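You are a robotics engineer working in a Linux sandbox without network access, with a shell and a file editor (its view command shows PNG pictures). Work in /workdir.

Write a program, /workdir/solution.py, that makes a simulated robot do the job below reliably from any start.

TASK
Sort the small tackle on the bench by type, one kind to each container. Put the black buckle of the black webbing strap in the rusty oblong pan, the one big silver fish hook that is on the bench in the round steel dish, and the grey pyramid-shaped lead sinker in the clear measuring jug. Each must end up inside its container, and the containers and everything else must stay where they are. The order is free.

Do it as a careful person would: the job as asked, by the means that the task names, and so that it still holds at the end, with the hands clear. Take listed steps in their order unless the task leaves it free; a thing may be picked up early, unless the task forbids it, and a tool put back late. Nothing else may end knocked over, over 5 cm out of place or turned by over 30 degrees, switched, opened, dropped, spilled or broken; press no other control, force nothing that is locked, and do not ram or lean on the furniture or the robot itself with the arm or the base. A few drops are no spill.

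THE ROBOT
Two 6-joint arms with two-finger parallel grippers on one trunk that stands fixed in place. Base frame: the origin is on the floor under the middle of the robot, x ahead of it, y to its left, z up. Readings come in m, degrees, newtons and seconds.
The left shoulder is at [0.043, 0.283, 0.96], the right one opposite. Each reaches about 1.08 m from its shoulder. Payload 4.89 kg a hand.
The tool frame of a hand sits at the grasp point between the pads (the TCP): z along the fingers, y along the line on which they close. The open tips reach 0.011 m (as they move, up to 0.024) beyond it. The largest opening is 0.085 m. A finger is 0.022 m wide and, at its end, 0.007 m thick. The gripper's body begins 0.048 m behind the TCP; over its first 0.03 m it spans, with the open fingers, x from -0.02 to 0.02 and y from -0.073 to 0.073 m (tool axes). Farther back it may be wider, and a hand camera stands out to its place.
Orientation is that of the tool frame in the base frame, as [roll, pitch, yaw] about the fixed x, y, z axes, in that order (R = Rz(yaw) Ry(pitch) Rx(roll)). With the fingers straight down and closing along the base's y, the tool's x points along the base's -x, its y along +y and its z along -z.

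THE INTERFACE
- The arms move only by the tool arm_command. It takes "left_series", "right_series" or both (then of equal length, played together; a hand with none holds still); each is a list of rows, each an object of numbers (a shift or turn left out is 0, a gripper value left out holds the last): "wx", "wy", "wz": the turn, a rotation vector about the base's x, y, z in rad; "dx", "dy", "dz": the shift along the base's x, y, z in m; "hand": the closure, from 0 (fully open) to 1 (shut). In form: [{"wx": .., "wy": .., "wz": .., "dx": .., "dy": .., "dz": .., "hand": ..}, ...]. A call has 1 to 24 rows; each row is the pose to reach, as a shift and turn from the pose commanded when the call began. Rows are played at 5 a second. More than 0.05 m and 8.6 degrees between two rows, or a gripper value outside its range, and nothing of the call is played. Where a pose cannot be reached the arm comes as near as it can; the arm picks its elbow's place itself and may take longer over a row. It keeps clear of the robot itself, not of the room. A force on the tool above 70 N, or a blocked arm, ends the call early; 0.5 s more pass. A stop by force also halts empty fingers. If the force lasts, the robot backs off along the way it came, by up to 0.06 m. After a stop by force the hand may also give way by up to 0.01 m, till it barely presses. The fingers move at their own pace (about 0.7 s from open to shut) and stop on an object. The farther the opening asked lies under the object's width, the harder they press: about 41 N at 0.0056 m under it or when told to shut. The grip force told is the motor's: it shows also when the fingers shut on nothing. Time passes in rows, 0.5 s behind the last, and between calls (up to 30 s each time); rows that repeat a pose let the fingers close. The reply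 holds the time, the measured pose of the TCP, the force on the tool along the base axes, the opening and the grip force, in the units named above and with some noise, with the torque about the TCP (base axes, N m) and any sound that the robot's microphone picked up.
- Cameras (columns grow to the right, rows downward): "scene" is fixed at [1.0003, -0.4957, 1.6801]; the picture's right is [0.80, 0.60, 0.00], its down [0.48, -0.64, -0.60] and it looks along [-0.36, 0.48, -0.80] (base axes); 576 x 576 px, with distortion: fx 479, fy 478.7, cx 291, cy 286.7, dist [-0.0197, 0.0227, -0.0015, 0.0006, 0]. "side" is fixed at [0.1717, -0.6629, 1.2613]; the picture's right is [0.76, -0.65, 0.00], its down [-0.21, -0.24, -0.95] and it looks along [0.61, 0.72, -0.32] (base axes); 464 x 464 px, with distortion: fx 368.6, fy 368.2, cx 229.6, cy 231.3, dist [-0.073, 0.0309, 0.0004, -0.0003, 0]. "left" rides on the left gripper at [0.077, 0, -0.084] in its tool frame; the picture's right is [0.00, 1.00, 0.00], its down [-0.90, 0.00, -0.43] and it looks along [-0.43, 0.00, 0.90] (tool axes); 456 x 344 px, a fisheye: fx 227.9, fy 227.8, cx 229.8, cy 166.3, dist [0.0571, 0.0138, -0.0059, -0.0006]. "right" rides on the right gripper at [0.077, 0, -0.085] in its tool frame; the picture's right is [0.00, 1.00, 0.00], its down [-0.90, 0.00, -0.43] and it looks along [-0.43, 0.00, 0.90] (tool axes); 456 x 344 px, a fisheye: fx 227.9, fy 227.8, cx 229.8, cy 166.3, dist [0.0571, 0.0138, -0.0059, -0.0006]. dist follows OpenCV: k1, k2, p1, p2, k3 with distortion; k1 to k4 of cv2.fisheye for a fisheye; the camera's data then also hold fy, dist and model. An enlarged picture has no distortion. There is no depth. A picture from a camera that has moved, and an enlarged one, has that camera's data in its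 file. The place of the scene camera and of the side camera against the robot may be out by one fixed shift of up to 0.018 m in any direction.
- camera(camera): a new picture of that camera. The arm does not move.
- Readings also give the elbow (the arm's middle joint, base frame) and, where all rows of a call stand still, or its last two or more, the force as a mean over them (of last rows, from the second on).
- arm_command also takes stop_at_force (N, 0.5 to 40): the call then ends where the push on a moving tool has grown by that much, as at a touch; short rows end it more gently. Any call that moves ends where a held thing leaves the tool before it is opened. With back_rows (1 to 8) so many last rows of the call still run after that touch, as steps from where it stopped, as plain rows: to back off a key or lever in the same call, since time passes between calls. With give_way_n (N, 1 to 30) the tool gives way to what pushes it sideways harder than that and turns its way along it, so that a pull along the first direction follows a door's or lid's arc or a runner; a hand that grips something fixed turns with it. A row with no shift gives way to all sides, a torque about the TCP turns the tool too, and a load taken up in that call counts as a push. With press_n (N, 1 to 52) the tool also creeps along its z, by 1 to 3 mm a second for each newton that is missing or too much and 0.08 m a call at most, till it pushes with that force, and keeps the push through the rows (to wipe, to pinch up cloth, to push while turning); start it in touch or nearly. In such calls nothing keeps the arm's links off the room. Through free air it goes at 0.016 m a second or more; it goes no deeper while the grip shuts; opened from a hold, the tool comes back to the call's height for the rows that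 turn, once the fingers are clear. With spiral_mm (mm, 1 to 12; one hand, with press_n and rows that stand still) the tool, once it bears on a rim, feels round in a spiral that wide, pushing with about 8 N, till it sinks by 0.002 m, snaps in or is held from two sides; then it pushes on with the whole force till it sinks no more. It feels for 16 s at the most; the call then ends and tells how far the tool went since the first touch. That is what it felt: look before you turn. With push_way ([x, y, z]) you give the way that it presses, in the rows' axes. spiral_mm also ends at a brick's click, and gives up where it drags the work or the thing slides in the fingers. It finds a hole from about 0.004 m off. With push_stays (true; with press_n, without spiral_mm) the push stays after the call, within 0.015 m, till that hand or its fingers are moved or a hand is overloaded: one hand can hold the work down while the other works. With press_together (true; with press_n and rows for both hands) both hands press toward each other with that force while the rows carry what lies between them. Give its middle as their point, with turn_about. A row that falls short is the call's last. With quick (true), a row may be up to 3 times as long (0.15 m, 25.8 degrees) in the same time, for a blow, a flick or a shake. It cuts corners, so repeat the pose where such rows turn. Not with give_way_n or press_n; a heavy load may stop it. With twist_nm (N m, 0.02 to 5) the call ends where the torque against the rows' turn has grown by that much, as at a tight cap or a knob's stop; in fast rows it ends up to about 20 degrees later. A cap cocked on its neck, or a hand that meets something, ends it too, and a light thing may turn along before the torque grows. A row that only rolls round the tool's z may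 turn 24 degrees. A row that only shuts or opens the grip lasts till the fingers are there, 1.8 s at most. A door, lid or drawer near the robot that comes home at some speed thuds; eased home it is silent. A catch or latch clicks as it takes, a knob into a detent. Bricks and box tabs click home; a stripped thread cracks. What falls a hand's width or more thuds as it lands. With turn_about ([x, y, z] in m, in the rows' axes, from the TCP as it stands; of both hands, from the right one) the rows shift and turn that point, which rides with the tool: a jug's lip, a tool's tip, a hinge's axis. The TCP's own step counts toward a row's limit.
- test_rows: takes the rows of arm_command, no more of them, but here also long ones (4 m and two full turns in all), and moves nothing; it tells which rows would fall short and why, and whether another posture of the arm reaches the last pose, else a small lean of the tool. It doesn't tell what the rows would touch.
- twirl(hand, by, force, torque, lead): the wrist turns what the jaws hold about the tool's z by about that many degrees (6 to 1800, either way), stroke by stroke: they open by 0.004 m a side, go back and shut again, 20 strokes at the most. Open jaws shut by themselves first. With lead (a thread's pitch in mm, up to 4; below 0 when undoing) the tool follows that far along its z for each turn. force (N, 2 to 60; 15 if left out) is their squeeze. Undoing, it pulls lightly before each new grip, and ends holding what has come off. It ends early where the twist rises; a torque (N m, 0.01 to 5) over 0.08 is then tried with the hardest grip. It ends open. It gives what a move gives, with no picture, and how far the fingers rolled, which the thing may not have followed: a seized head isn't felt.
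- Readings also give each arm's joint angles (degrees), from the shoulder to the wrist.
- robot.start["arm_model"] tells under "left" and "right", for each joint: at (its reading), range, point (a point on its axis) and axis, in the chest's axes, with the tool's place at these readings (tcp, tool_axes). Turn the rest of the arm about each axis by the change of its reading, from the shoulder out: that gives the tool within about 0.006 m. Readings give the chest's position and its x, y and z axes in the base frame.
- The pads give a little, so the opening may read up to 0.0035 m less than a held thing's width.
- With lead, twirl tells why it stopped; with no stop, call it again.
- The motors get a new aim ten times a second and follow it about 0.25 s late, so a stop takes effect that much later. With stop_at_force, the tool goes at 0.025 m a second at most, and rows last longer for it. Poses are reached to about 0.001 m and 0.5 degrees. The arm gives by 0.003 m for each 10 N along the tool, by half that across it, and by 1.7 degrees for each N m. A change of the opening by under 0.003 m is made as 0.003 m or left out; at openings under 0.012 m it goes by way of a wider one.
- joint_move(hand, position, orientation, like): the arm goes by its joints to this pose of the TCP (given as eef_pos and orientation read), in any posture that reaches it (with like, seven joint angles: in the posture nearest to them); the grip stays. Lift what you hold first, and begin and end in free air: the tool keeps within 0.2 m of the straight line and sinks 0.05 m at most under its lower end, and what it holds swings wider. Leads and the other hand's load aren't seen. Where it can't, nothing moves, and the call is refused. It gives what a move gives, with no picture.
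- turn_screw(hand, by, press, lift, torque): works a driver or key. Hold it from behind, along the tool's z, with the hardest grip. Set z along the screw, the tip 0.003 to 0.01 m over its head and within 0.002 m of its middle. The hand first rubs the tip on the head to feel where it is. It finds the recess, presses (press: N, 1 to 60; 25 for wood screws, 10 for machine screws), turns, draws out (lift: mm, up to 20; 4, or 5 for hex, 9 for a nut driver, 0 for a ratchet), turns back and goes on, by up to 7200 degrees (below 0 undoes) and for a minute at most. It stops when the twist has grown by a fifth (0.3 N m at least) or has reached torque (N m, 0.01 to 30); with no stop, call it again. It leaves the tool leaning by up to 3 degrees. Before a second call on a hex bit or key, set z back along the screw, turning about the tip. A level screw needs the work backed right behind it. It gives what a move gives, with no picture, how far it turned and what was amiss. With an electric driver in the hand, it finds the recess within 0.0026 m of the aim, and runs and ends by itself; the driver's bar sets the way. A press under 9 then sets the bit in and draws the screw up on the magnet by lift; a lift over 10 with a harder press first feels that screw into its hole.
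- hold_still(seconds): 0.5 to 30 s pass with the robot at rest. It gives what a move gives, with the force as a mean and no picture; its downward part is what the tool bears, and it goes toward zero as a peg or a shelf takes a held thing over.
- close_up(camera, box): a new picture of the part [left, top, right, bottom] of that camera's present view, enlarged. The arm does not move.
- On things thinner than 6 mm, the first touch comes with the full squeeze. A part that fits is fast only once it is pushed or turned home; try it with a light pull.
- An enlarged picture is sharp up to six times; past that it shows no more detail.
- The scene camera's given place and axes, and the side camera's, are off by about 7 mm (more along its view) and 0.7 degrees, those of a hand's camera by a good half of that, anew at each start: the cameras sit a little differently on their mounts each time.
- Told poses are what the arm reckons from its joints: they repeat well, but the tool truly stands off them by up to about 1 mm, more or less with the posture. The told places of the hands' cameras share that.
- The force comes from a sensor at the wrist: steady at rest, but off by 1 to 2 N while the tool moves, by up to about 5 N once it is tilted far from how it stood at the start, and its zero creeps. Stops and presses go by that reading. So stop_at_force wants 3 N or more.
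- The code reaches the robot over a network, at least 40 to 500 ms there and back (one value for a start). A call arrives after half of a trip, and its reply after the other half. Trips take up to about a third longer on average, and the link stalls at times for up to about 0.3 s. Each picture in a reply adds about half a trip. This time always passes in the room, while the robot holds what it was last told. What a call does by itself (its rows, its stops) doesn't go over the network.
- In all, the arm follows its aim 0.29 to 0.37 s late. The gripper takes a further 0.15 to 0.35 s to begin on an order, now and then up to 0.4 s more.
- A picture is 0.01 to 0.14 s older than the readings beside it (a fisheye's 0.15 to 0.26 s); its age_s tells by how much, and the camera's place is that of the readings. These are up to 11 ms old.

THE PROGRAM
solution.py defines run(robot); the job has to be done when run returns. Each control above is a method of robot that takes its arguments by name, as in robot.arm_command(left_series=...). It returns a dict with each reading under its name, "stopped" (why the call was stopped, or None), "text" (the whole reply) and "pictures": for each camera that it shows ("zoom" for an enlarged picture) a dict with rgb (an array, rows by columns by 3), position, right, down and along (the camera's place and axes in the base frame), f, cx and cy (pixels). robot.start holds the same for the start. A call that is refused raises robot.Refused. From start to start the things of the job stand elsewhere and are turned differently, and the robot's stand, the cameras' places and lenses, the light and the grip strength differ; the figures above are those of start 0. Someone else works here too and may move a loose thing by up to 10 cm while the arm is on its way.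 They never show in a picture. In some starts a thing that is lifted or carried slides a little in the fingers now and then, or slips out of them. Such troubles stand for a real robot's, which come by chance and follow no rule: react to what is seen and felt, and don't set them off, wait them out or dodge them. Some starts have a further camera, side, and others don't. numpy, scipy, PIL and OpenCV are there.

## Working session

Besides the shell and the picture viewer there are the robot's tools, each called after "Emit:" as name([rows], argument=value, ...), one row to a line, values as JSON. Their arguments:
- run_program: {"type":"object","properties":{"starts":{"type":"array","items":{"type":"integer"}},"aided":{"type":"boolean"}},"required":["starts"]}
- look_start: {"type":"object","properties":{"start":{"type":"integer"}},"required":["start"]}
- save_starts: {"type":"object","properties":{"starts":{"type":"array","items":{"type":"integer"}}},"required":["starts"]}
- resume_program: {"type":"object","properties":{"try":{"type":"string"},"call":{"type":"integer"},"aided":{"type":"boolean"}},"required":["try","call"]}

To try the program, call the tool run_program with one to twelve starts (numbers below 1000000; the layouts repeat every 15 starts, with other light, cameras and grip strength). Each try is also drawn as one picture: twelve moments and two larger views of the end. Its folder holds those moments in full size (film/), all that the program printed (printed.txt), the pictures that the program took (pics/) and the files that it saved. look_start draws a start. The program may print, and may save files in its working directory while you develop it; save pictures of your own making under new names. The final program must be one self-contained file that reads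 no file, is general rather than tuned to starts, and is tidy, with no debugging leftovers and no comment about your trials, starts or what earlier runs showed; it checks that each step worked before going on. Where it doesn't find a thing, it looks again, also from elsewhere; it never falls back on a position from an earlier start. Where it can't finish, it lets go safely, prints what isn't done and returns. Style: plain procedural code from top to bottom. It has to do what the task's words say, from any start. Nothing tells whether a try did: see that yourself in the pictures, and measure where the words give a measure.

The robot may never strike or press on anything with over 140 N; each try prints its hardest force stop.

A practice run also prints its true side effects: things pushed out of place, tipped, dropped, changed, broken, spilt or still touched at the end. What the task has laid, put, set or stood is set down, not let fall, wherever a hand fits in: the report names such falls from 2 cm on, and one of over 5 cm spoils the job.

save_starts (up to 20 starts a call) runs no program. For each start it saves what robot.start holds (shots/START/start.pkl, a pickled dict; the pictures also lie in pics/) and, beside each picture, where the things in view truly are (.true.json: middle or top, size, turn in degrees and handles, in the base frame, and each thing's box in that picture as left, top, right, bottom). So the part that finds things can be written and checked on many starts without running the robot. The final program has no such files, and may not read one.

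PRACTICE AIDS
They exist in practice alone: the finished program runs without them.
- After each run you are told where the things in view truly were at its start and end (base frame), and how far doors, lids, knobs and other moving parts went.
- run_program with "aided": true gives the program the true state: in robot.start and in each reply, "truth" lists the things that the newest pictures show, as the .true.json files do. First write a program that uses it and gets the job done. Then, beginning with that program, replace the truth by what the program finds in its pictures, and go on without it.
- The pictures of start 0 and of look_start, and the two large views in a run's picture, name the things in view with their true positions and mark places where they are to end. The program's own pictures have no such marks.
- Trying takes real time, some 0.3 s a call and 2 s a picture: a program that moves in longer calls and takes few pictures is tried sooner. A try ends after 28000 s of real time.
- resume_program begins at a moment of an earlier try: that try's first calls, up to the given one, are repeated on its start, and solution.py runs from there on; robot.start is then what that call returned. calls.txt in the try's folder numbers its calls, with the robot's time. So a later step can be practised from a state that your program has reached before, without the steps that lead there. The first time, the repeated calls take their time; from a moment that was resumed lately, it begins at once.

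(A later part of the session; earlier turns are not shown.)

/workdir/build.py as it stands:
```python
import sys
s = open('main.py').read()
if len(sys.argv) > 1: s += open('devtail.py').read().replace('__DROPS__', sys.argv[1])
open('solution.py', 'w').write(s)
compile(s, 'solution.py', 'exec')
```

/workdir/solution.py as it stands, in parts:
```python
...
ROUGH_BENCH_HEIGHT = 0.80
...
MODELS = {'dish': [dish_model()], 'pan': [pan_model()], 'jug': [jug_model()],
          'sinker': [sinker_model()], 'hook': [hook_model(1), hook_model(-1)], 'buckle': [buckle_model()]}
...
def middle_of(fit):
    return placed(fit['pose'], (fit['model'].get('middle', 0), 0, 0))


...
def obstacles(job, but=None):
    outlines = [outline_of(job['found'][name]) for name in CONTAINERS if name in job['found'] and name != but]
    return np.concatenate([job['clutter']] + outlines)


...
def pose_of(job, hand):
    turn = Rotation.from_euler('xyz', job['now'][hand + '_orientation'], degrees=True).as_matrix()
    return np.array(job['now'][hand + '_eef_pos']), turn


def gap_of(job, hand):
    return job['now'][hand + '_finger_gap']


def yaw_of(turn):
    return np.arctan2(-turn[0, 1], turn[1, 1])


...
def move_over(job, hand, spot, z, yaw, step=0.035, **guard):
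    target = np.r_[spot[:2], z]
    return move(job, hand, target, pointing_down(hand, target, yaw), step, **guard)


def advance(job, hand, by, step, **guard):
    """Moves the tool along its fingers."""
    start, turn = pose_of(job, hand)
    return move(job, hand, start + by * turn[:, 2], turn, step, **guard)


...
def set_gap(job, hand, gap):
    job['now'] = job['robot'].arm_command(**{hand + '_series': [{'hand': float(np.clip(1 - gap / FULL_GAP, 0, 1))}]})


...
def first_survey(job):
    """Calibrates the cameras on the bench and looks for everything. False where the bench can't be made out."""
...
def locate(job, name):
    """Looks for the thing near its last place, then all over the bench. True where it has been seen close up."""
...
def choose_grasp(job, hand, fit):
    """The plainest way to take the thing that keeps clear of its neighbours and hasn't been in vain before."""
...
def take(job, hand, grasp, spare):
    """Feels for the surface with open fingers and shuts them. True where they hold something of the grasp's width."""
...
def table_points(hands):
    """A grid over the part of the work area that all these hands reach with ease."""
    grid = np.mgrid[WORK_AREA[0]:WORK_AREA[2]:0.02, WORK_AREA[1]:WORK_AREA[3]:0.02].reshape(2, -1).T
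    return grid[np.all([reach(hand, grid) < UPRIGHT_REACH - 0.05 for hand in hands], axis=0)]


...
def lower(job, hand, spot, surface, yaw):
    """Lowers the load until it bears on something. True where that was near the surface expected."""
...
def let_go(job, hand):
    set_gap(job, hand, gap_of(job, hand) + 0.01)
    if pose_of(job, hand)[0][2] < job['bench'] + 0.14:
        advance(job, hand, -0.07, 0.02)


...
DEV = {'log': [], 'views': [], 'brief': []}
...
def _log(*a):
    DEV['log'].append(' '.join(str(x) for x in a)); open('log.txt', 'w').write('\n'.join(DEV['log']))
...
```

Emit:
run_program(starts=[22,23,24,25,26,27,28,29])

```text
start 22: the program ran to its end; ended at 306 s after 144 calls; force stops 0; side effects: none; picture: runs/009_start22/film.png
truly, at the start (base frame, m): strap buckle middle [0.772, 0.022, 0.812], turned 118.0 degrees; rusty loaf pan middle [0.597, 0.031, 0.836], turned -20.0 degrees; big fishing hook middle [0.58, 0.482, 0.809], turned -43.0 degrees; steel parts dish middle [0.798, 0.238, 0.827], turned 3.0 degrees; small lead pyramid sinker middle [0.663, 0.198, 0.817], turned -47.0 degrees; measuring jug middle [0.856, -0.299, 0.879], turned 5.0 degrees
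truly, at the end (base frame, m): strap buckle middle [0.591, 0.031, 0.819], turned 69.0 degrees; rusty loaf pan middle [0.597, 0.031, 0.836], turned -20.0 degrees; big fishing hook middle [0.796, 0.237, 0.822], turned -45.0 degrees; steel parts dish middle [0.798, 0.237, 0.827], turned 3.0 degrees; small lead pyramid sinker middle [0.873, -0.299, 0.819], turned 115.0 degrees; measuring jug middle [0.858, -0.298, 0.879], turned 5.0 degrees
truly, parts that move: drive head switch turns from 0 (shut) to 48 (open) degrees: -0 at the start, -0 to -0 on the way, -0 at the end; speed dial turns from 0 (shut) to 240 (open) degrees: 0 at the start, 0 to 0 on the way, 0 at the end; tool drawer slides from 0 (shut) to 320 (open) mm: 0 at the start, 0 to 0 on the way, 0 at the end; counter zero key slides from 0 (shut) to 2 (open) mm: -0 at the start, -0 to -0 on the way, -0 at the end; take-up switch turns from 0 (shut) to 48 (open) degrees: -0 at the start, -0 to -0 on the way, -0 at the end; power switch turns from 0 (shut) to 48 (open) degrees: -0 at the start, -0 to -0 on the way, -0 at the end; kitchen scale tare button slides from 0 (shut) to 2 (open) mm: -0 at the start, -0 to -0 on the way, -0 at the end; degreaser bottle trigger turns from 0 (shut) to 20 (open) degrees: -0 at the start, -0 to -0 on the way, -0 at the end
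The sinker lies in the jug.
The hook lies in the dish.
The buckle lies in the pan.
 cpu 44

start 23: the program ran to its end; ended at 337 s after 169 calls; force stops 0; side effects: none; picture: runs/009_start23/film.png
truly, at the start (base frame, m): strap buckle middle [0.633, 0.209, 0.803], turned -166.0 degrees; rusty loaf pan middle [0.63, 0.001, 0.828], turned -83.0 degrees; big fishing hook middle [0.649, 0.292, 0.801], turned -142.0 degrees; steel parts dish middle [0.899, 0.25, 0.82], turned -93.0 degrees; small lead pyramid sinker middle [0.762, 0.23, 0.808], turned 69.0 degrees; measuring jug middle [0.835, -0.32, 0.871], turned 96.0 degrees; black webbing strap middle [0.605, 0.193, 0.802], its own corners [[0.688, 0.214, 0.799], [0.683, 0.232, 0.799], [0.615, 0.213, 0.8], [0.598, 0.219, 0.8]], 88% lying open
truly, at the end (base frame, m): strap buckle middle [0.629, 0.005, 0.81], turned -165.0 degrees; rusty loaf pan middle [0.631, 0.001, 0.828], turned -83.0 degrees; big fishing hook middle [0.899, 0.252, 0.815], turned -125.0 degrees; steel parts dish middle [0.899, 0.25, 0.82], turned -93.0 degrees; small lead pyramid sinker middle [0.825, -0.318, 0.812], turned -134.0 degrees; measuring jug middle [0.833, -0.319, 0.871], turned 94.0 degrees
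truly, parts that move: drive head switch turns from 0 (shut) to 48 (open) degrees: -0 at the start, -0 to -0 on the way, -0 at the end; speed dial turns from 0 (shut) to 240 (open) degrees: 0 at the start, 0 to 0 on the way, 0 at the end; tool drawer slides from 0 (shut) to 320 (open) mm: 0 at the start, 0 to 0 on the way, 0 at the end; take-up switch turns from 0 (shut) to 48 (open) degrees: -0 at the start, -0 to -0 on the way, -0 at the end; counter zero key slides from 0 (shut) to 2 (open) mm: -0 at the start, -0 to -0 on the way, -0 at the end; power switch turns from 0 (shut) to 48 (open) degrees: -0 at the start, -0 to -0 on the way, -0 at the end; degreaser bottle trigger turns from 0 (shut) to 20 (open) degrees: -0 at the start, -0 to -0 on the way, -0 at the end; tackle drawer slides from 0 (shut) to 320 (open) mm: 0 at the start, 0 to 0 on the way, 0 at the end
The sinker lies in the jug.
The hook lies in the dish.
The buckle lies in the pan.
no-sinker cpu 44

start 24: the program ran to its end; ended at 415 s after 167 calls; force stops 0; side effects: none; picture: runs/009_start24/film.png
truly, at the start (base frame, m): strap buckle middle [0.643, 0.007, 0.812], turned -111.0 degrees; rusty loaf pan middle [0.511, -0.173, 0.835], turned 96.0 degrees; big fishing hook middle [0.531, 0.362, 0.81], turned 64.0 degrees; steel parts dish middle [0.755, 0.289, 0.828], turned 156.0 degrees; small lead pyramid sinker middle [0.465, 0.272, 0.817], turned 104.0 degrees; measuring jug middle [0.713, -0.209, 0.88], turned 175.0 degrees; drive head switch middle [0.783, 0.428, 0.898], turned to -0.0 degrees (shut 0.0, open 48.0); speed dial middle [0.79, 0.496, 0.889], turned to 0.0 degrees (shut 0.0, open 240.0); take-up switch middle [0.78, 0.563, 0.898],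 turned to -0.0 degrees (shut 0.0, open 48.0); counter zero key middle [0.851, 0.424, 0.879], slid to -0.0 (shut 0.0, open 0.002); black webbing strap middle [0.64, -0.026, 0.811], its own corners [[0.671, 0.054, 0.808], [0.654, 0.06, 0.808], [0.63, -0.005, 0.809], [0.615, -0.016, 0.809]], 87% lying open
truly, at the end (base frame, m): strap buckle middle [0.509, -0.174, 0.818], turned -152.0 degrees; rusty loaf pan middle [0.511, -0.173, 0.835], turned 96.0 degrees; big fishing hook middle [0.755, 0.284, 0.823], turned 65.0 degrees; steel parts dish middle [0.755, 0.289, 0.828], turned 156.0 degrees; small lead pyramid sinker middle [0.708, -0.218, 0.816], turned -118.0 degrees; measuring jug middle [0.713, -0.209, 0.88], turned 175.0 degrees
truly, parts that move: drive head switch turns from 0 (shut) to 48 (open) degrees: -0 at the start, -0 to -0 on the way, -0 at the end; speed dial turns from 0 (shut) to 240 (open) degrees: 0 at the start, 0 to 0 on the way, 0 at the end; take-up switch turns from 0 (shut) to 48 (open) degrees: -0 at the start, -0 to -0 on the way, -0 at the end; counter zero key slides from 0 (shut) to 2 (open) mm: -0 at the start, -0 to -0 on the way, -0 at the end; tool drawer slides from 0 (shut) to 320 (open) mm: 0 at the start, 0 to 0 on the way, 0 at the end; power switch turns from 0 (shut) to 48 (open) degrees: -0 at the start, -0 to -0 on the way, -0 at the end; degreaser bottle trigger turns from 0 (shut) to 20 (open) degrees: -0 at the start, -0 to -0 on the way, -0 at the end; kitchen scale tare button slides from 0 (shut) to 2 (open) mm: -0 at the start, -0 to -0 on the way, -0 at the end
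The sinker lies in the jug.
The hook lies in the dish.
The buckle lies in the pan.
SLIP pick-sinker-failed cpu 45

start 25: the program ran to its end; ended at 308 s after 151 calls; force stops 0; side effects: none; picture: runs/009_start25/film.png
truly, at the start (base frame, m): strap buckle middle [0.532, 0.065, 0.799], turned 155.0 degrees; rusty loaf pan middle [0.578, -0.258, 0.823], turned -62.0 degrees; big fishing hook middle [0.6, 0.351, 0.796], turned -103.0 degrees; steel parts dish middle [0.781, 0.248, 0.815], turned 164.0 degrees; small lead pyramid sinker middle [0.541, 0.321, 0.803], turned 172.0 degrees; measuring jug middle [0.808, -0.317, 0.866], turned -20.0 degrees; black webbing strap middle [0.499, 0.07, 0.797], its own corners [[0.577, 0.034, 0.795], [0.585, 0.05, 0.795], [0.521, 0.075, 0.796], [0.513, 0.091, 0.796]], 87% lying open; drive head switch middle [0.819, 0.352, 0.884], turned to -0.0 degrees (shut 0.0, open 48.0)
truly, at the end (base frame, m): strap buckle middle [0.578, -0.26, 0.805], turned 178.0 degrees; rusty loaf pan middle [0.578, -0.258, 0.823], turned -62.0 degrees; big fishing hook middle [0.802, 0.239, 0.81], turned -99.0 degrees; steel parts dish middle [0.781, 0.248, 0.815], turned 164.0 degrees; small lead pyramid sinker middle [0.786, -0.318, 0.805], turned -132.0 degrees; measuring jug middle [0.809, -0.322, 0.866], turned -18.0 degrees
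truly, parts that move: drive head switch turns from 0 (shut) to 48 (open) degrees: -0 at the start, -0 to -0 on the way, -0 at the end; speed dial turns from 0 (shut) to 240 (open) degrees: 0 at the start, 0 to 0 on the way, 0 at the end; counter zero key slides from 0 (shut) to 2 (open) mm: -0 at the start, -0 to -0 on the way, -0 at the end; take-up switch turns from 0 (shut) to 48 (open) degrees: -0 at the start, -0 to -0 on the way, -0 at the end; tool drawer slides from 0 (shut) to 320 (open) mm: 0 at the start, 0 to 0 on the way, 0 at the end; power switch turns from 0 (shut) to 48 (open) degrees: -0 at the start, -0 to -0 on the way, -0 at the end; kitchen scale tare button slides from 0 (shut) to 2 (open) mm: -0 at the start, -0 to -0 on the way, -0 at the end; degreaser bottle trigger turns from 0 (shut) to 20 (open) degrees: -0 at the start, -0 to -0 on the way, -0 at the end
The sinker lies in the jug.
The hook lies in the dish.
The buckle lies in the pan.
SLIP place-dish-failed no-pan cpu 44

start 26: the program ran to its end; ended at 302 s after 143 calls; force stops 0; side effects: none; picture: runs/009_start26/film.png
truly, at the start (base frame, m): strap buckle middle [0.609, 0.126, 0.795], turned 166.0 degrees; rusty loaf pan middle [0.589, -0.157, 0.819], turned -84.0 degrees; big fishing hook middle [0.645, 0.262, 0.792], turned 162.0 degrees; steel parts dish middle [0.934, 0.179, 0.81], turned -6.0 degrees; small lead pyramid sinker middle [0.525, 0.08, 0.8], turned -62.0 degrees; measuring jug middle [0.774, -0.321, 0.863], turned 151.0 degrees
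truly, at the end (base frame, m): strap buckle middle [0.589, -0.154, 0.801], turned 171.0 degrees; rusty loaf pan middle [0.589, -0.157, 0.819], turned -84.0 degrees; big fishing hook middle [0.939, 0.186, 0.805], turned 178.0 degrees; steel parts dish middle [0.934, 0.179, 0.81], turned -6.0 degrees; small lead pyramid sinker middle [0.802, -0.346, 0.799], turned 142.0 degrees; measuring jug middle [0.779, -0.32, 0.863], turned 151.0 degrees
truly, parts that move: drive head switch turns from 0 (shut) to 48 (open) degrees: -0 at the start, -0 to -0 on the way, -0 at the end; speed dial turns from 0 (shut) to 240 (open) degrees: 0 at the start, 0 to 0 on the way, 0 at the end; counter zero key slides from 0 (shut) to 2 (open) mm: -0 at the start, -0 to -0 on the way, -0 at the end; take-up switch turns from 0 (shut) to 48 (open) degrees: -0 at the start, -0 to -0 on the way, -0 at the end; tool drawer slides from 0 (shut) to 320 (open) mm: 0 at the start, 0 to 0 on the way, 0 at the end; power switch turns from 0 (shut) to 48 (open) degrees: -0 at the start, -0 to -0 on the way, -0 at the end; degreaser bottle trigger turns from 0 (shut) to 20 (open) degrees: -0 at the start, -0 to -0 on the way, -0 at the end; tackle drawer slides from 0 (shut) to 320 (open) mm: 0 at the start, 0 to 0 on the way, 0 at the end
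The sinker lies in the jug.
The hook lies in the dish.
The buckle lies in the pan.
 cpu 44

start 27: the program ran to its end; ended at 331 s after 147 calls; force stops 0; side effects: none; picture: runs/009_start27/film.png
truly, at the start (base frame, m): strap buckle middle [0.571, 0.096, 0.81], turned -9.0 degrees; rusty loaf pan middle [0.598, -0.123, 0.834], turned 161.0 degrees; big fishing hook middle [0.464, 0.041, 0.807], turned 99.0 degrees; steel parts dish middle [0.702, 0.259, 0.827], turned -162.0 degrees; small lead pyramid sinker middle [0.483, 0.227, 0.815], turned 50.0 degrees; measuring jug middle [0.85, -0.219, 0.877], turned 114.0 degrees; drive head switch middle [0.764, 0.407, 0.895], turned to -0.0 degrees (shut 0.0, open 48.0); speed dial middle [0.768, 0.475, 0.887], turned to 0.0 degrees (shut 0.0, open 240.0); take-up switch middle [0.756, 0.541, 0.895], turned to -0.0 degrees (shut 0.0, open 48.0); counter zero key middle [0.833, 0.406, 0.877], slid to -0.0 (shut 0.0, open 0.002); black webbing strap middle [0.604, 0.1, 0.808], its own corners [[0.519, 0.113, 0.806], [0.517, 0.096, 0.806], [0.586, 0.085, 0.807], [0.6, 0.073, 0.807]], 88% lying open; power switch middle [0.752, 0.601, 0.895], turned to -0.0 degrees (shut 0.0, open 48.0)
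truly, at the end (base frame, m): strap buckle middle [0.601, -0.125, 0.817], turned 50.0 degrees; rusty loaf pan middle [0.598, -0.123, 0.834], turned 161.0 degrees; big fishing hook middle [0.702, 0.26, 0.822], turned 101.0 degrees; steel parts dish middle [0.702, 0.259, 0.827], turned -162.0 degrees; small lead pyramid sinker middle [0.847, -0.247, 0.819], turned 10.0 degrees; measuring jug middle [0.843, -0.213, 0.877], turned 114.0 degrees
truly, parts that move: drive head switch turns from 0 (shut) to 48 (open) degrees: -0 at the start, -0 to -0 on the way, -0 at the end; speed dial turns from 0 (shut) to 240 (open) degrees: 0 at the start, 0 to 0 on the way, 0 at the end; take-up switch turns from 0 (shut) to 48 (open) degrees: -0 at the start, -0 to -0 on the way, -0 at the end; counter zero key slides from 0 (shut) to 2 (open) mm: -0 at the start, -0 to -0 on the way, -0 at the end; power switch turns from 0 (shut) to 48 (open) degrees: -0 at the start, -0 to -0 on the way, -0 at the end; tool drawer slides from 0 (shut) to 320 (open) mm: 0 at the start, 0 to 0 on the way, 0 at the end; degreaser bottle trigger turns from 0 (shut) to 20 (open) degrees: -0 at the start, -0 to -0 on the way, -0 at the end; kitchen scale tare button slides from 0 (shut) to 2 (open) mm: -0 at the start, -0 to -0 on the way, -0 at the end
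The sinker lies in the jug.
The hook lies in the dish.
The buckle lies in the pan.
 cpu 44

start 28: the program ran to its end; ended at 789 s after 291 calls; force stops 0; side effects: hook on the floor; picture: runs/009_start28/film.png
truly, at the start (base frame, m): strap buckle middle [0.6, 0.089, 0.808], turned -25.0 degrees; rusty loaf pan middle [0.623, -0.188, 0.831], turned 57.0 degrees; big fishing hook middle [0.457, 0.27, 0.805], turned 104.0 degrees; steel parts dish middle [0.714, 0.313, 0.825], turned 26.0 degrees; small lead pyramid sinker middle [0.477, 0.122, 0.812], turned -86.0 degrees; measuring jug middle [0.857, -0.271, 0.875], turned -178.0 degrees; drive head switch middle [0.777, 0.428, 0.893], turned to -0.0 degrees (shut 0.0, open 48.0); speed dial middle [0.781, 0.496, 0.884], turned to 0.0 degrees (shut 0.0, open 240.0); black webbing strap middle [0.633, 0.083, 0.806], its own corners [[0.555, 0.119, 0.803], [0.548, 0.103, 0.803], [0.612, 0.074, 0.804], [0.621, 0.059, 0.804]], 88% lying open
truly, at the end (base frame, m): strap buckle middle [0.625, -0.188, 0.814], turned -24.0 degrees; rusty loaf pan middle [0.623, -0.188, 0.831], turned 57.0 degrees; big fishing hook middle [-0.019, 0.265, 0.005], turned 10.0 degrees; steel parts dish middle [0.714, 0.313, 0.825], turned 26.0 degrees; small lead pyramid sinker middle [0.899, -0.284, 0.811], turned 177.0 degrees; measuring jug middle [0.857, -0.272, 0.875], turned -178.0 degrees
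truly, parts that move: drive head switch turns from 0 (shut) to 48 (open) degrees: -0 at the start, -0 to -0 on the way, -0 at the end; speed dial turns from 0 (shut) to 240 (open) degrees: 0 at the start, 0 to 0 on the way, 0 at the end; counter zero key slides from 0 (shut) to 2 (open) mm: -0 at the start, -0 to -0 on the way, -0 at the end; take-up switch turns from 0 (shut) to 48 (open) degrees: -0 at the start, -0 to -0 on the way, -0 at the end; tool drawer slides from 0 (shut) to 320 (open) mm: 0 at the start, 0 to 0 on the way, 0 at the end; power switch turns from 0 (shut) to 48 (open) degrees: -0 at the start, -0 to -0 on the way, -0 at the end; degreaser bottle trigger turns from 0 (shut) to 20 (open) degrees: -0 at the start, -0 to -0 on the way, -0 at the end; kitchen scale tare button slides from 0 (shut) to 2 (open) mm: -0 at the start, -0 to -0 on the way, -0 at the end
The sinker lies in the jug.
Not done: the hook is not found.
The buckle lies in the pan.
SLIP place-dish-failed no-hook no-hook no-hook no-hook no-hook no-hook no-hook no-hook no-hook no-hook no-hook no-hook no-hook no-hook no-hook no-hook no-hook no-hook no-hook no-hook no-hook no-hook no-hook no-hook cpu 254

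start 29: the program ran to its end; ended at 462 s after 216 calls; force stops 0; side effects: strap buckle was dropped, not set down; picture: runs/009_start29/film.png
truly, at the start (base frame, m): strap buckle middle [0.507, 0.098, 0.8], turned -150.0 degrees; rusty loaf pan middle [0.562, -0.182, 0.822], turned 114.0 degrees; big fishing hook middle [0.703, 0.223, 0.797], turned 14.0 degrees; steel parts dish middle [0.864, 0.32, 0.816], turned 4.0 degrees; small lead pyramid sinker middle [0.461, 0.198, 0.804], turned -22.0 degrees; measuring jug middle [0.806, -0.226, 0.867], turned 179.0 degrees; black webbing strap middle [0.483, 0.075, 0.798], its own corners [[0.558, 0.117, 0.795], [0.549, 0.133, 0.795], [0.489, 0.097, 0.796], [0.471, 0.099, 0.796]], 88% lying open; drive head switch middle [0.761, 0.475, 0.885], turned to -0.0 degrees (shut 0.0, open 48.0)
truly, at the end (base frame, m): strap buckle middle [0.552, -0.141, 0.801], turned 77.0 degrees; rusty loaf pan middle [0.562, -0.182, 0.822], turned 114.0 degrees; big fishing hook middle [0.842, 0.325, 0.811], turned 122.0 degrees; steel parts dish middle [0.864, 0.32, 0.816], turned 4.0 degrees; small lead pyramid sinker middle [0.844, -0.236, 0.808], turned 26.0 degrees; measuring jug middle [0.807, -0.225, 0.867], turned 178.0 degrees
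truly, parts that move: drive head switch turns from 0 (shut) to 48 (open) degrees: -0 at the start, -0 to -0 on the way, -0 at the end; counter zero key slides from 0 (shut) to 2 (open) mm: -0 at the start, -0 to -0 on the way, -0 at the end; speed dial turns from 0 (shut) to 240 (open) degrees: 0 at the start, 0 to 0 on the way, 0 at the end; take-up switch turns from 0 (shut) to 48 (open) degrees: -0 at the start, -0 to -0 on the way, -0 at the end; tool drawer slides from 0 (shut) to 320 (open) mm: 0 at the start, 0 to 0 on the way, 0 at the end; degreaser bottle trigger turns from 0 (shut) to 20 (open) degrees: -0 at the start, -0 to -0 on the way, -0 at the end; power switch turns from 0 (shut) to 48 (open) degrees: -0 at the start, -0 to -0 on the way, -0 at the end; kitchen scale tare button slides from 0 (shut) to 2 (open) mm: -0 at the start, -0 to -0 on the way, -0 at the end
The sinker lies in the jug.
The hook lies in the dish.
The buckle was let go in the pan; it is not made out there, nor anywhere else.
SLIP place-dish-failed no-hook SLIP place-pan-failed no-buckle no-buckle no-buckle no-buckle no-buckle no-buckle no-buckle no-buckle no-buckle no-buckle cpu 69
```

```bash
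cd /workdir && grep -n -B14 -A6 "left the tool" runs/009_start28/log.txt | cut -c1-260; echo ======; grep -n -B12 -A4 "left the tool" runs/009_start29/log.txt | cut -c1-260
```

```text
90-FIND hook [21] [0.42 0.23 0.5  0.31] [0.4615 0.2498 0.     1.8264 0.9733 1.    ] m0.62 [0.77 0.75 0.78 0.77 0.8  0.58] [ 0.21 -0.37]
91-   move left t=177.9 p=[0.4743 0.2018 0.1953] o=[-179.9, -0.1, 104.6] F=[0.2, 0.5, 0.5] gap=0.0853 gf=0.2 stop=None off=0.4 
92-  picture 22
93-FIND hook [22] [0.42 0.23 0.5  0.31] [0.4616 0.2497 0.     1.8314 0.974  1.    ] m0.63 [0.78 0.74 0.77 0.76 0.75 0.6 ] [ 0.13 -0.34]
94-GRASP [0.461 0.253 0.826] [180.   0. 105.] 0.029
95-   grip left t=181.3 p=[0.4743 0.2019 0.1954] o=[-179.9, -0.1, 104.6] F=[-0.3, 0.6, 0.4] gap=0.0493 gf=0.0 stop=None
96-   move left t=183.1 p=[0.4602 0.2536 0.1897] o=[-179.8, 0.0, 105.1] F=[0.0, -0.1, 0.2] gap=0.0493 gf=0.2 stop=None off=0.6 
97-   move left t=184.7 p=[0.4605 0.2536 0.1516] o=[179.8, 0.0, 104.7] F=[-0.3, 0.1, 0.2] gap=0.0493 gf=0.1 stop=None off=0.3 
98-   move left t=191.9 p=[0.4609 0.2535 0.0375] o=[179.9, 0.0, 104.8] F=[-0.1, 0.4, 0.3] gap=0.0493 gf=0.1 stop=None off=0.3 {'stop_at_force': 4}
99-   move left t=195.2 p=[0.461  0.2536 0.0188] o=[179.9, 0.0, 104.8] F=[0.1, 0.0, 0.8] gap=0.0493 gf=0.1 stop=stopped in row 12 (left hand): the force on the tool changed by as much as was asked; the commanded pose now lies on the row's line, as far along as
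100-   move left t=196.8 p=[0.4611 0.2534 0.0216] o=[179.9, 0.0, 104.8] F=[-0.4, 0.2, 0.1] gap=0.0493 gf=0.0 stop=None off=0.3 
101-   grip left t=199.2 p=[0.4611 0.2534 0.0217] o=[179.9, 0.0, 104.9] F=[-0.5, -0.2, 0.0] gap=0.0292 gf=71.1 stop=None
102-   move left t=201.2 p=[0.4605 0.2533 0.0512] o=[179.9, 0.0, 104.9] F=[0.0, 0.2, -0.5] gap=0.0292 gf=71.0 stop=None off=0.7 
103-PICK ['left', 'hook'] ok
104:   move left t=202.9 p=[0.4606 0.2535 0.1216] o=[179.9, 0.1, 104.9] F=[-0.1, 0.3, -0.3] gap=0.0 gf=54.1 stop=stopped in row 4 (left hand): the held thing left the tool; the commanded pose is now the measured one off=0.7 
105-PLACE ['left', 'dish'] False
106-   grip left t=204.4 p=[0.4606 0.2535 0.1215] o=[179.9, 0.0, 104.9] F=[0.0, 0.1, -0.5] gap=0.0099 gf=0.0 stop=None
107-   move left t=206.6 p=[0.4601 0.2537 0.1918] o=[179.9, 0.0, 104.9] F=[0.1, 0.4, 0.1] gap=0.0099 gf=0.1 stop=None off=0.5 
108-   move left t=208.2 p=[0.4602 0.2533 0.2201] o=[179.9, 0.0, 104.9] F=[0.1, 0.7, 0.3] gap=0.0099 gf=0.1 stop=None off=0.4 
109-   move left t=211.6 p=[0.7839 0.3144 0.3344] o=[-179.8, 0.2, -179.9] F=[-0.4, 0.3, 0.1] gap=0.0099 gf=0.1 stop=None off=0.7 
110-  picture 23
======
93-FIND hook [22] [0.66 0.18 0.74 0.26] [0.6806 0.219  0.     0.2417 1.0406 1.    ] m0.69 [0.88 0.83 0.84 0.85 0.9  0.65] [ 0.58 -0.52]
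94-GRASP [0.685 0.22  0.816] [-180.    0. -166.] 0.031
95-   grip left t=172.6 p=[0.7704 0.2417 0.1953] o=[-179.9, 0.1, -166.5] F=[-0.5, -0.5, -0.4] gap=0.0511 gf=0.0 stop=None
96-   move left t=174.2 p=[0.6841 0.2199 0.1897] o=[179.9, -0.1, -166.0] F=[-0.9, 0.3, -0.5] gap=0.0511 gf=0.0 stop=None off=0.7 
97-   move left t=175.7 p=[0.6844 0.22   0.1505] o=[179.8, -0.2, -166.1] F=[-0.1, -0.2, -0.4] gap=0.0511 gf=0.1 stop=None off=0.5 
98-   move left t=182.4 p=[0.685  0.2202 0.0372] o=[-179.9, 0.2, -166.1] F=[-1.0, -0.4, 0.0] gap=0.0511 gf=0.0 stop=None off=0.5 {'stop_at_force': 4}
99-   move left t=185.7 p=[0.6851 0.2199 0.0202] o=[-179.9, 0.2, -166.1] F=[-0.5, 0.6, 0.1] gap=0.0511 gf=0.3 stop=stopped in row 13 (left hand): the force on the tool changed by as much as was asked; the commanded pose now lies on the row's line, as far along
100-   move left t=187.2 p=[0.6851 0.2199 0.0231] o=[-179.9, 0.2, -166.1] F=[-0.6, 0.3, -0.1] gap=0.0511 gf=0.1 stop=None off=0.1 
101-   grip left t=189.4 p=[0.6851 0.2199 0.0231] o=[-179.9, 0.2, -166.1] F=[-0.7, 0.6, -0.1] gap=0.0316 gf=29.9 stop=None
102-   move left t=191.3 p=[0.6848 0.2198 0.0528] o=[-179.9, 0.2, -166.1] F=[-0.6, 0.1, 0.0] gap=0.0316 gf=29.6 stop=None off=0.4 
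103-PICK ['left', 'hook'] ok
104-   move left t=192.7 p=[0.6846 0.2197 0.0804] o=[-179.9, 0.2, -166.1] F=[-0.5, 0.3, -0.5] gap=0.0316 gf=29.7 stop=None off=0.7 
105:   move left t=194.2 p=[0.7181 0.2769 0.0787] o=[-179.9, -0.5, -165.6] F=[-0.7, -0.1, -0.6] gap=0.0 gf=24.1 stop=stopped in row 3 (left hand): the held thing left the tool; the commanded pose is now the measured one off=3.8 
106-PLACE ['left', 'dish'] False
107-   grip left t=195.8 p=[0.7182 0.2767 0.079 ] o=[-180.0, -0.4, -165.6] F=[0.0, -0.5, -0.2] gap=0.0101 gf=0.1 stop=None
108-   move left t=197.9 p=[0.7182 0.2769 0.1489] o=[-180.0, -0.4, -165.6] F=[-0.4, 0.3, -0.1] gap=0.0101 gf=0.1 stop=None off=0.5 
109-   move left t=199.7 p=[0.7183 0.2765 0.2203] o=[-179.9, -0.2, -165.6] F=[-0.5, 0.2, -0.3] gap=0.0101 gf=0.0 stop=None off=0.5 
--
166-GRASP [0.507 0.099 0.817] [-180.    0. -151.] 0.025
167-   grip right t=287.2 p=[0.5677 0.1328 0.1946] o=[179.9, -0.1, -151.0] F=[0.1, -0.3, -0.5] gap=0.0449 gf=0.1 stop=None
168-   move right t=288.9 p=[0.5068 0.0987 0.1906] o=[179.9, -0.1, -150.5] F=[-0.4, 0.0, -0.3] gap=0.0449 gf=0.0 stop=None off=0.7 
169-   move right t=290.4 p=[0.5074 0.0984 0.1519] o=[-179.7, 0.1, -150.5] F=[-0.3, -0.5, -0.3] gap=0.0449 gf=0.1 stop=None off=0.5 
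170-   move right t=297.1 p=[0.5073 0.099  0.0381] o=[179.9, -0.1, -150.5] F=[-0.4, -0.3, -0.3] gap=0.0449 gf=0.1 stop=None off=0.4 {'stop_at_force': 4}
171-   move right t=300.0 p=[0.5072 0.099  0.0215] o=[-180.0, -0.1, -150.5] F=[0.0, -0.8, 1.0] gap=0.0449 gf=0.3 stop=stopped in row 11 (right hand): the force on the tool changed by as much as was asked; the commanded pose now lies on the row's line, as far a
172-   move right t=301.5 p=[0.5071 0.099  0.0235] o=[179.9, -0.1, -150.5] F=[-0.2, 0.2, -0.3] gap=0.0449 gf=0.1 stop=None off=0.2 
173-   grip right t=303.6 p=[0.5071 0.099  0.0235] o=[179.9, -0.1, -150.5] F=[0.1, 0.0, 0.0] gap=0.025 gf=29.9 stop=None
174-   move right t=305.5 p=[0.5068 0.099  0.0537] o=[179.9, -0.1, -150.5] F=[-0.2, 0.2, -0.7] gap=0.025 gf=30.1 stop=None off=0.4 
175-PICK ['right', 'buckle'] ok
176-   move right t=307.2 p=[0.5074 0.0986 0.0944] o=[179.9, 0.1, -150.5] F=[-0.1, -0.6, -0.4] gap=0.025 gf=29.9 stop=None off=0.9 
177-   move right t=309.3 p=[0.5798 0.0399 0.1938] o=[179.9, 0.1, -150.5] F=[-0.5, -0.7, -0.4] gap=0.025 gf=30.1 stop=None off=0.2 
178:   move right t=311.2 p=[ 0.5666 -0.125   0.2685] o=[180.0, 0.1, -150.0] F=[-0.3, -0.8, 0.2] gap=0.0 gf=24.5 stop=stopped in row 6 (right hand): the held thing left the tool; the commanded pose is now the measured one off=61.0 
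179-PLACE ['right', 'pan'] False
180-   grip right t=312.6 p=[ 0.5667 -0.1252  0.2685] o=[-179.9, -0.1, -150.0] F=[0.4, -0.1, -0.1] gap=0.0101 gf=0.1 stop=None
181-   move right t=314.7 p=[ 0.6327 -0.1809  0.3349] o=[179.8, 0.1, -179.9] F=[0.3, 0.2, -0.1] gap=0.0101 gf=0.1 stop=None off=0.3 
182-  picture 33
```

View /workdir/runs/009_start29/film.png

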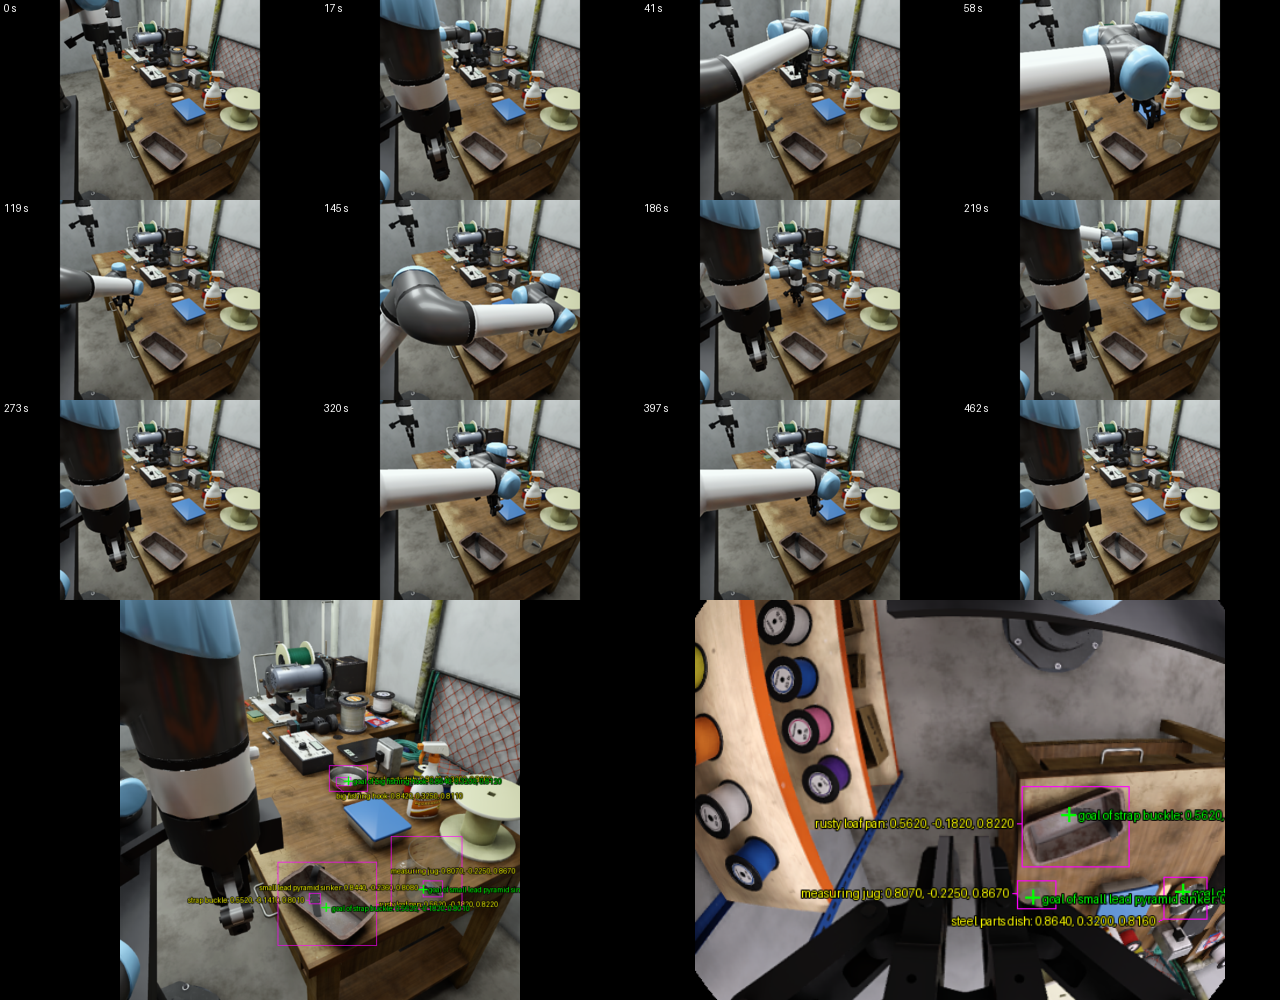

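```bash
cd /workdir && cat > exp1.py <<'E'

def run(robot):
    np.set_printoptions(suppress=True, linewidth=250, precision=3)
    job = {'robot': robot, 'now': robot.start, 'bench': ROUGH_BENCH_HEIGHT, 'warmth': {}, 'found': {}, 'surveys': 0, 'in vain': []}
    first_survey(job)
    hand = 'left'; out = []
    grips = {id(m): m['grips'] for m in MODELS['hook']}
    spots = table_points([hand]); spots = spots[spots[:, 0] > 0.55]
    free = cKDTree(obstacles(job)[:, :2]).query(spots)[0]
    spot = spots[free.argmax()]
    for k in range(15):
        v = ('gentle', 'shank', 'full')[k % 3]
        for m in MODELS['hook']: m['grips'] = grips[id(m)][2:] if v == 'shank' else grips[id(m)][:1]
        if not locate(job, 'hook'): out.append('lost'); break
        if k and out and out[-1].endswith('>'):
            d = middle_of(job['found']['hook']) - last[0]
            out[-1] += '%s' % np.round(100 * d @ last[1])[:2].astype(int)
        point = middle_of(job['found']['hook'])
        fit = job['found']['hook']; grasp = choose_grasp(job, hand, fit)
        ok = take(job, hand, grasp, 0)
        _log('TAKE', v, ok, gap_of(job, hand))
        if v == 'gentle' and ok: set_gap(job, hand, gap_of(job, hand) - 0.0015)
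        tcp, turn = pose_of(job, hand); load = (point - tcp) @ turn
        g = (gap_of(job, hand), job['now'][hand + '_gripper_force'])
        good = advance(job, hand, -0.045, 0.02)
        for to in (spot + (0.0, 0.05), spot - (0.0, 0.05), spot + (0.0, 0.05), spot):
            good = good and move_over(job, hand, to, job['bench'] + 0.07, yaw_of(turn), 0.02)
        tcp, turn = pose_of(job, hand); last = (tcp + turn @ load, turn)
        if good:
            lower(job, hand, spot, job['bench'], yaw_of(turn)); out.append(f'{v}{g} kept')
            tcp, turn = pose_of(job, hand); last = (tcp + turn @ load, turn)
        else: out.append(f'{v}{g} z={tcp[2]-job["bench"]:.2f} >')
        job['found']['hook'] = dict(fit, pose=np.r_[fit['pose'][:2] + (last[0] - point)[:2], fit['pose'][2:]])
        let_go(job, hand)
    print('; '.join(out))
    pickle.dump({'views': DEV['views'], 'job': {k: v for k, v in job.items() if k not in ('robot', 'now')}}, open('views.pkl', 'wb'))
E
python build.py '{}' && cat exp1.py >> solution.py
```

```text
(no output)
```

Emit:
run_program(starts=[21,29])

```text
start 21: the program ran to its end; ended at 757 s after 352 calls; force stops 0; side effects: none; picture: runs/010_start21/film.png
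truly, at the start (base frame, m): strap buckle middle [0.483, 0.208, 0.808], turned -67.0 degrees; rusty loaf pan middle [0.523, -0.152, 0.832], turned 74.0 degrees; big fishing hook middle [0.468, 0.034, 0.805], turned -175.0 degrees; steel parts dish middle [0.862, 0.244, 0.825], turned -8.0 degrees; small lead pyramid sinker middle [0.47, 0.281, 0.812], turned -139.0 degrees; measuring jug middle [0.745, -0.256, 0.875], turned 156.0 degrees; blue tub lid middle [0.805, -0.071, 0.86], turned -94.0 degrees; white rinse tub middle [0.805, -0.071, 0.833], turned -94.0 degrees; black webbing strap middle [0.504, 0.183, 0.806], its own corners [[0.47, 0.261, 0.803], [0.454, 0.254, 0.803], [0.482, 0.19, 0.804], [0.479, 0.173, 0.804]], 88% lying open; degreaser bottle trigger middle [0.961, -0.068, 1.028], turned to -0.0 degrees (shut 0.0, open 20.0)
truly, at the end (base frame, m): strap buckle middle [0.483, 0.208, 0.808], turned -67.0 degrees; rusty loaf pan middle [0.523, -0.152, 0.832], turned 74.0 degrees; big fishing hook middle [0.626, 0.422, 0.805], turned -75.0 degrees; steel parts dish middle [0.862, 0.244, 0.825], turned -8.0 degrees; small lead pyramid sinker middle [0.47, 0.281, 0.812], turned -139.0 degrees; measuring jug middle [0.745, -0.256, 0.875], turned 156.0 degrees; drive head switch middle [0.807, 0.37, 0.893], turned to -0.0 degrees (shut 0.0, open 48.0); speed dial middle [0.82, 0.437, 0.884], turned to 0.0 degrees (shut 0.0, open 240.0); take-up switch middle [0.816, 0.505, 0.893], turned to -0.0 degrees (shut 0.0, open 48.0); tool drawer middle [0.646, 0.397, 0.683], slid to 0.0 (shut 0.0, open 0.32); power switch middle [0.82, 0.565, 0.893], turned to -0.0 degrees (shut 0.0, open 48.0); counter zero key middle [0.875, 0.361, 0.874], slid to -0.0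 (shut 0.0, open 0.002); black webbing strap middle [0.504, 0.183, 0.806], its own corners [[0.47, 0.261, 0.803], [0.454, 0.254, 0.803], [0.482, 0.19, 0.804], [0.479, 0.173, 0.804]], 88% lying open; marker pen middle [0.785, 0.732, 0.812], turned -91.0 degrees; winder control box cord middle [0.984, 0.274, 0.812]; driver battery middle [0.914, 0.733, 0.834], turned -99.0 degrees
truly, parts that move: degreaser bottle trigger turns from 0 (shut) to 20 (open) degrees: -0 at the start, -0 to -0 on the way, -0 at the end; drive head switch turns from 0 (shut) to 48 (open) degrees: -0 at the start, -0 to -0 on the way, -0 at the end; speed dial turns from 0 (shut) to 240 (open) degrees: 0 at the start, 0 to 0 on the way, 0 at the end; counter zero key slides from 0 (shut) to 2 (open) mm: -0 at the start, -0 to -0 on the way, -0 at the end; take-up switch turns from 0 (shut) to 48 (open) degrees: -0 at the start, -0 to -0 on the way, -0 at the end; tool drawer slides from 0 (shut) to 320 (open) mm: 0 at the start, 0 to 0 on the way, 0 at the end; power switch turns from 0 (shut) to 48 (open) degrees: -0 at the start, -0 to -0 on the way, -0 at the end; kitchen scale tare button slides from 0 (shut) to 2 (open) mm: -0 at the start, -0 to -0 on the way, -0 at the end
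gentle(0.0316, 23.7) z=0.07 >[4 4]; shank(0.0043, 92.0) kept; full(0.0319, 97.0) kept; gentle(0.0319, 23.3) kept; shank(0.0043, 92.7) z=0.07 >[-4  6]; full(0.0319, 92.1) z=0.07 >[13  6]; gentle(0.0319, 12.0) kept; shank(0.0041, 92.1) z=0.07 >[0 0]; full(0.0319, 96.9) kept; gentle(0.0319, 24.3) kept; shank(0.0041, 92.7) kept; full(0.0319, 96.9) kept; gentle(0.0319, 23.9) z=0.07 >[-1 -2]; shank(0.0043, 91.9) kept; full(0.0319, 96.7) kept

start 29: the program ran to its end; ended at 649 s after 304 calls; force stops 1, the hardest at 70 N; side effects: none; picture: runs/010_start29/film.png
truly, at the start (base frame, m): strap buckle middle [0.507, 0.098, 0.8], turned -150.0 degrees; rusty loaf pan middle [0.562, -0.182, 0.822], turned 114.0 degrees; big fishing hook middle [0.703, 0.223, 0.797], turned 14.0 degrees; steel parts dish middle [0.864, 0.32, 0.816], turned 4.0 degrees; small lead pyramid sinker middle [0.461, 0.198, 0.804], turned -22.0 degrees; measuring jug middle [0.806, -0.226, 0.867], turned 179.0 degrees; black webbing strap middle [0.483, 0.075, 0.798], its own corners [[0.558, 0.117, 0.795], [0.549, 0.133, 0.795], [0.489, 0.097, 0.796], [0.471, 0.099, 0.796]], 88% lying open; drive head switch middle [0.761, 0.475, 0.885], turned to -0.0 degrees (shut 0.0, open 48.0)
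truly, at the end (base frame, m): strap buckle middle [0.507, 0.098, 0.8], turned -150.0 degrees; rusty loaf pan middle [0.562, -0.182, 0.822], turned 114.0 degrees; big fishing hook middle [0.548, 0.545, 0.797], turned 18.0 degrees; steel parts dish middle [0.864, 0.32, 0.816], turned 4.0 degrees; small lead pyramid sinker middle [0.461, 0.198, 0.804], turned -22.0 degrees; measuring jug middle [0.806, -0.226, 0.867], turned 179.0 degrees; take-up switch middle [0.748, 0.609, 0.885], turned to -0.0 degrees (shut 0.0, open 48.0); speed dial middle [0.763, 0.543, 0.876], turned to 0.0 degrees (shut 0.0, open 240.0); drive head switch middle [0.761, 0.475, 0.885], turned to -0.0 degrees (shut 0.0, open 48.0); power switch middle [0.743, 0.669, 0.885], turned to -0.0 degrees (shut 0.0, open 48.0); tool drawer middle [0.597, 0.476, 0.675], slid to 0.0 (shut 0.0, open 0.32); counter zero key middle [0.829, 0.476, 0.866], slid to -0.0 (shut 0.0, open 0.002); marker pen middle [0.683, 0.829, 0.804], turned -82.0 degrees; driver battery middle [0.81, 0.849, 0.826], turned -90.0 degrees; winder control box cord middle [0.949, 0.407, 0.804]
truly, parts that move: drive head switch turns from 0 (shut) to 48 (open) degrees: -0 at the start, -0 to -0 on the way, -0 at the end; counter zero key slides from 0 (shut) to 2 (open) mm: -0 at the start, -0 to -0 on the way, -0 at the end; speed dial turns from 0 (shut) to 240 (open) degrees: 0 at the start, 0 to 0 on the way, 0 at the end; take-up switch turns from 0 (shut) to 48 (open) degrees: -0 at the start, -0 to -0 on the way, -0 at the end; tool drawer slides from 0 (shut) to 320 (open) mm: 0 at the start, 0 to 0 on the way, 0 at the end; degreaser bottle trigger turns from 0 (shut) to 20 (open) degrees: -0 at the start, -0 to -0 on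 the way, -0 at the end; power switch turns from 0 (shut) to 48 (open) degrees: -0 at the start, -0 to -0 on the way, -0 at the end; kitchen scale tare button slides from 0 (shut) to 2 (open) mm: -0 at the start, -0 to -0 on the way, -0 at the end
gentle(0.0316, 16.9) z=0.07 >[-3 -1]; shank(0.0039, 25.8) z=0.07 >[-3  0]; full(0.0316, 29.6) kept; gentle(0.0316, 17.3) kept; shank(0.0039, 26.1) z=0.07 >[ 0 -6]; full(0.032, 29.5) kept; gentle(0.0316, 16.9) kept; shank(0.0039, 26.8) z=0.07 >[ 1 -2]; full(0.0, 17.3) kept; gentle(0.0316, 16.7) z=0.07 >[-2  0]; shank(0.0039, 26.2) z=0.07 >[-3  4]; full(0.0316, 29.9) kept; gentle(0.032, 16.5) kept; shank(0.0039, 26.5) kept; full(0.0, 20.4) z=0.06 >
```

```bash
cd /workdir && grep -n -B9 -A3 "TAKE.*False" runs/010_start29/log.txt | cut -c1-230; grep -n "70" runs/010_start29/calls.txt | grep -i stop | head -3
```

```text
207-FIND hook [22] [0.54 0.46 0.62 0.54] [0.542 0.477 0.    0.463 1.037 1.   ] m0.70 [0.88 0.82 0.83 0.82 0.87 0.67] [ 0.47 -0.52]
208-GRASP [0.545 0.479 0.815] [-180.    0. -153.] 0.031
209-   grip left t=389.3 p=[0.65  0.497 0.205] o=[-180.0, 0.2, 179.9] F=[-0.3, -0.2, 0.2] gap=0.0511 gf=0.1 stop=None
210-   move left t=391.3 p=[0.545 0.478 0.19 ] o=[179.9, 0.3, -153.5] F=[0.6, -0.1, -0.3] gap=0.0511 gf=0.2 stop=None off=0.8 
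211-   move left t=392.8 p=[0.546 0.479 0.151] o=[-179.8, -0.1, -153.6] F=[-0.2, -0.1, 0.0] gap=0.0511 gf=0.1 stop=None off=0.8 
212-   move left t=399.5 p=[0.545 0.479 0.037] o=[179.8, -0.4, -153.1] F=[0.2, -0.4, -0.5] gap=0.0511 gf=0.0 stop=None off=0.4 {'stop_at_force': 4}
213-   move left t=402.5 p=[0.545 0.479 0.021] o=[179.8, -0.4, -153.1] F=[0.1, -0.6, 0.2] gap=0.0511 gf=0.1 stop=stopped in row 11 (left hand): the force on the tool changed by as much as was asked; the commanded pose now lies on 
214-   move left t=403.9 p=[0.545 0.478 0.024] o=[179.8, -0.4, -153.1] F=[-0.2, -0.5, -0.1] gap=0.0511 gf=0.0 stop=None off=0.8 
215-   grip left t=405.6 p=[0.546 0.478 0.029] o=[179.7, -0.2, -153.1] F=[-1.8, 1.1, 3.5] gap=0.0 gf=17.3 stop=stopped in row 1 (left hand): the force on the tool passed its limit at 70 N (the readings are from after the stop); th
216:TAKE full False 0.0
217-   move left t=407.5 p=[0.545 0.478 0.072] o=[179.8, -0.2, -153.1] F=[0.0, -0.1, -0.9] gap=0.0 gf=17.5 stop=None off=1.5 
218-   move left t=409.7 p=[0.561 0.57  0.07 ] o=[179.8, -0.3, -153.1] F=[-0.2, 0.0, 0.0] gap=0.0 gf=18.1 stop=None off=0.6 
219-   move left t=412.2 p=[0.56 0.47 0.07] o=[-179.9, 0.1, -153.1] F=[-0.1, 0.7, 0.2] gap=0.0 gf=18.1 stop=None off=0.2 
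--
338-FIND hook [28] [0.51 0.49 0.59 0.57] [0.529 0.526 0.    0.239 1.037 1.   ] m0.65 [0.88 0.82 0.84 0.83 0.85 0.61] [ 0.43 -0.51]
339-GRASP [0.533 0.527 0.815] [-180.    0. -166.] 0.031
340-   grip left t=627.5 p=[0.621 0.532 0.205] o=[179.9, -0.3, -179.8] F=[-0.6, 0.5, -0.2] gap=0.0507 gf=0.0 stop=None
341-   move left t=629.1 p=[0.532 0.527 0.19 ] o=[-179.9, 0.2, -166.4] F=[-0.4, 0.4, -0.1] gap=0.0507 gf=0.0 stop=None off=0.9 
342-   move left t=630.6 p=[0.532 0.527 0.151] o=[-179.9, 0.1, -166.4] F=[-0.5, 0.0, 0.1] gap=0.0507 gf=0.0 stop=None off=0.4 
343-   move left t=637.3 p=[0.533 0.527 0.037] o=[179.8, -0.3, -166.4] F=[-0.3, 0.2, -0.6] gap=0.0507 gf=0.0 stop=None off=0.6 {'stop_at_force': 4}
344-   move left t=640.2 p=[0.534 0.528 0.021] o=[179.8, -0.3, -166.4] F=[0.0, 0.5, 0.1] gap=0.0507 gf=0.1 stop=stopped in row 11 (left hand): the force on the tool changed by as much as was asked; the commanded pose now lies on t
345-   move left t=641.7 p=[0.534 0.527 0.025] o=[179.8, -0.3, -166.4] F=[0.2, -0.1, -0.8] gap=0.0507 gf=0.2 stop=None off=0.5 
346-   grip left t=643.8 p=[0.534 0.527 0.028] o=[179.8, -0.1, -166.4] F=[1.1, -2.0, 10.5] gap=0.0 gf=20.4 stop=None
347:TAKE full False 0.0
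348-   move left t=645.1 p=[0.533 0.527 0.062] o=[179.7, -0.2, -166.4] F=[0.1, 0.5, -1.3] gap=0.0 gf=21.6 stop=stopped in row 4 (left hand): the held thing left the tool; the commanded pose is now the measured one off=11.3 
349-   grip left t=646.6 p=[0.533 0.527 0.062] o=[179.8, -0.3, -166.4] F=[0.1, 0.0, -1.4] gap=0.0101 gf=0.0 stop=None
350-   move left t=648.7 p=[0.533 0.527 0.132] o=[179.8, -0.3, -166.4] F=[-0.5, 0.1, -0.3] gap=0.0101 gf=0.1 stop=None off=0.7 
```

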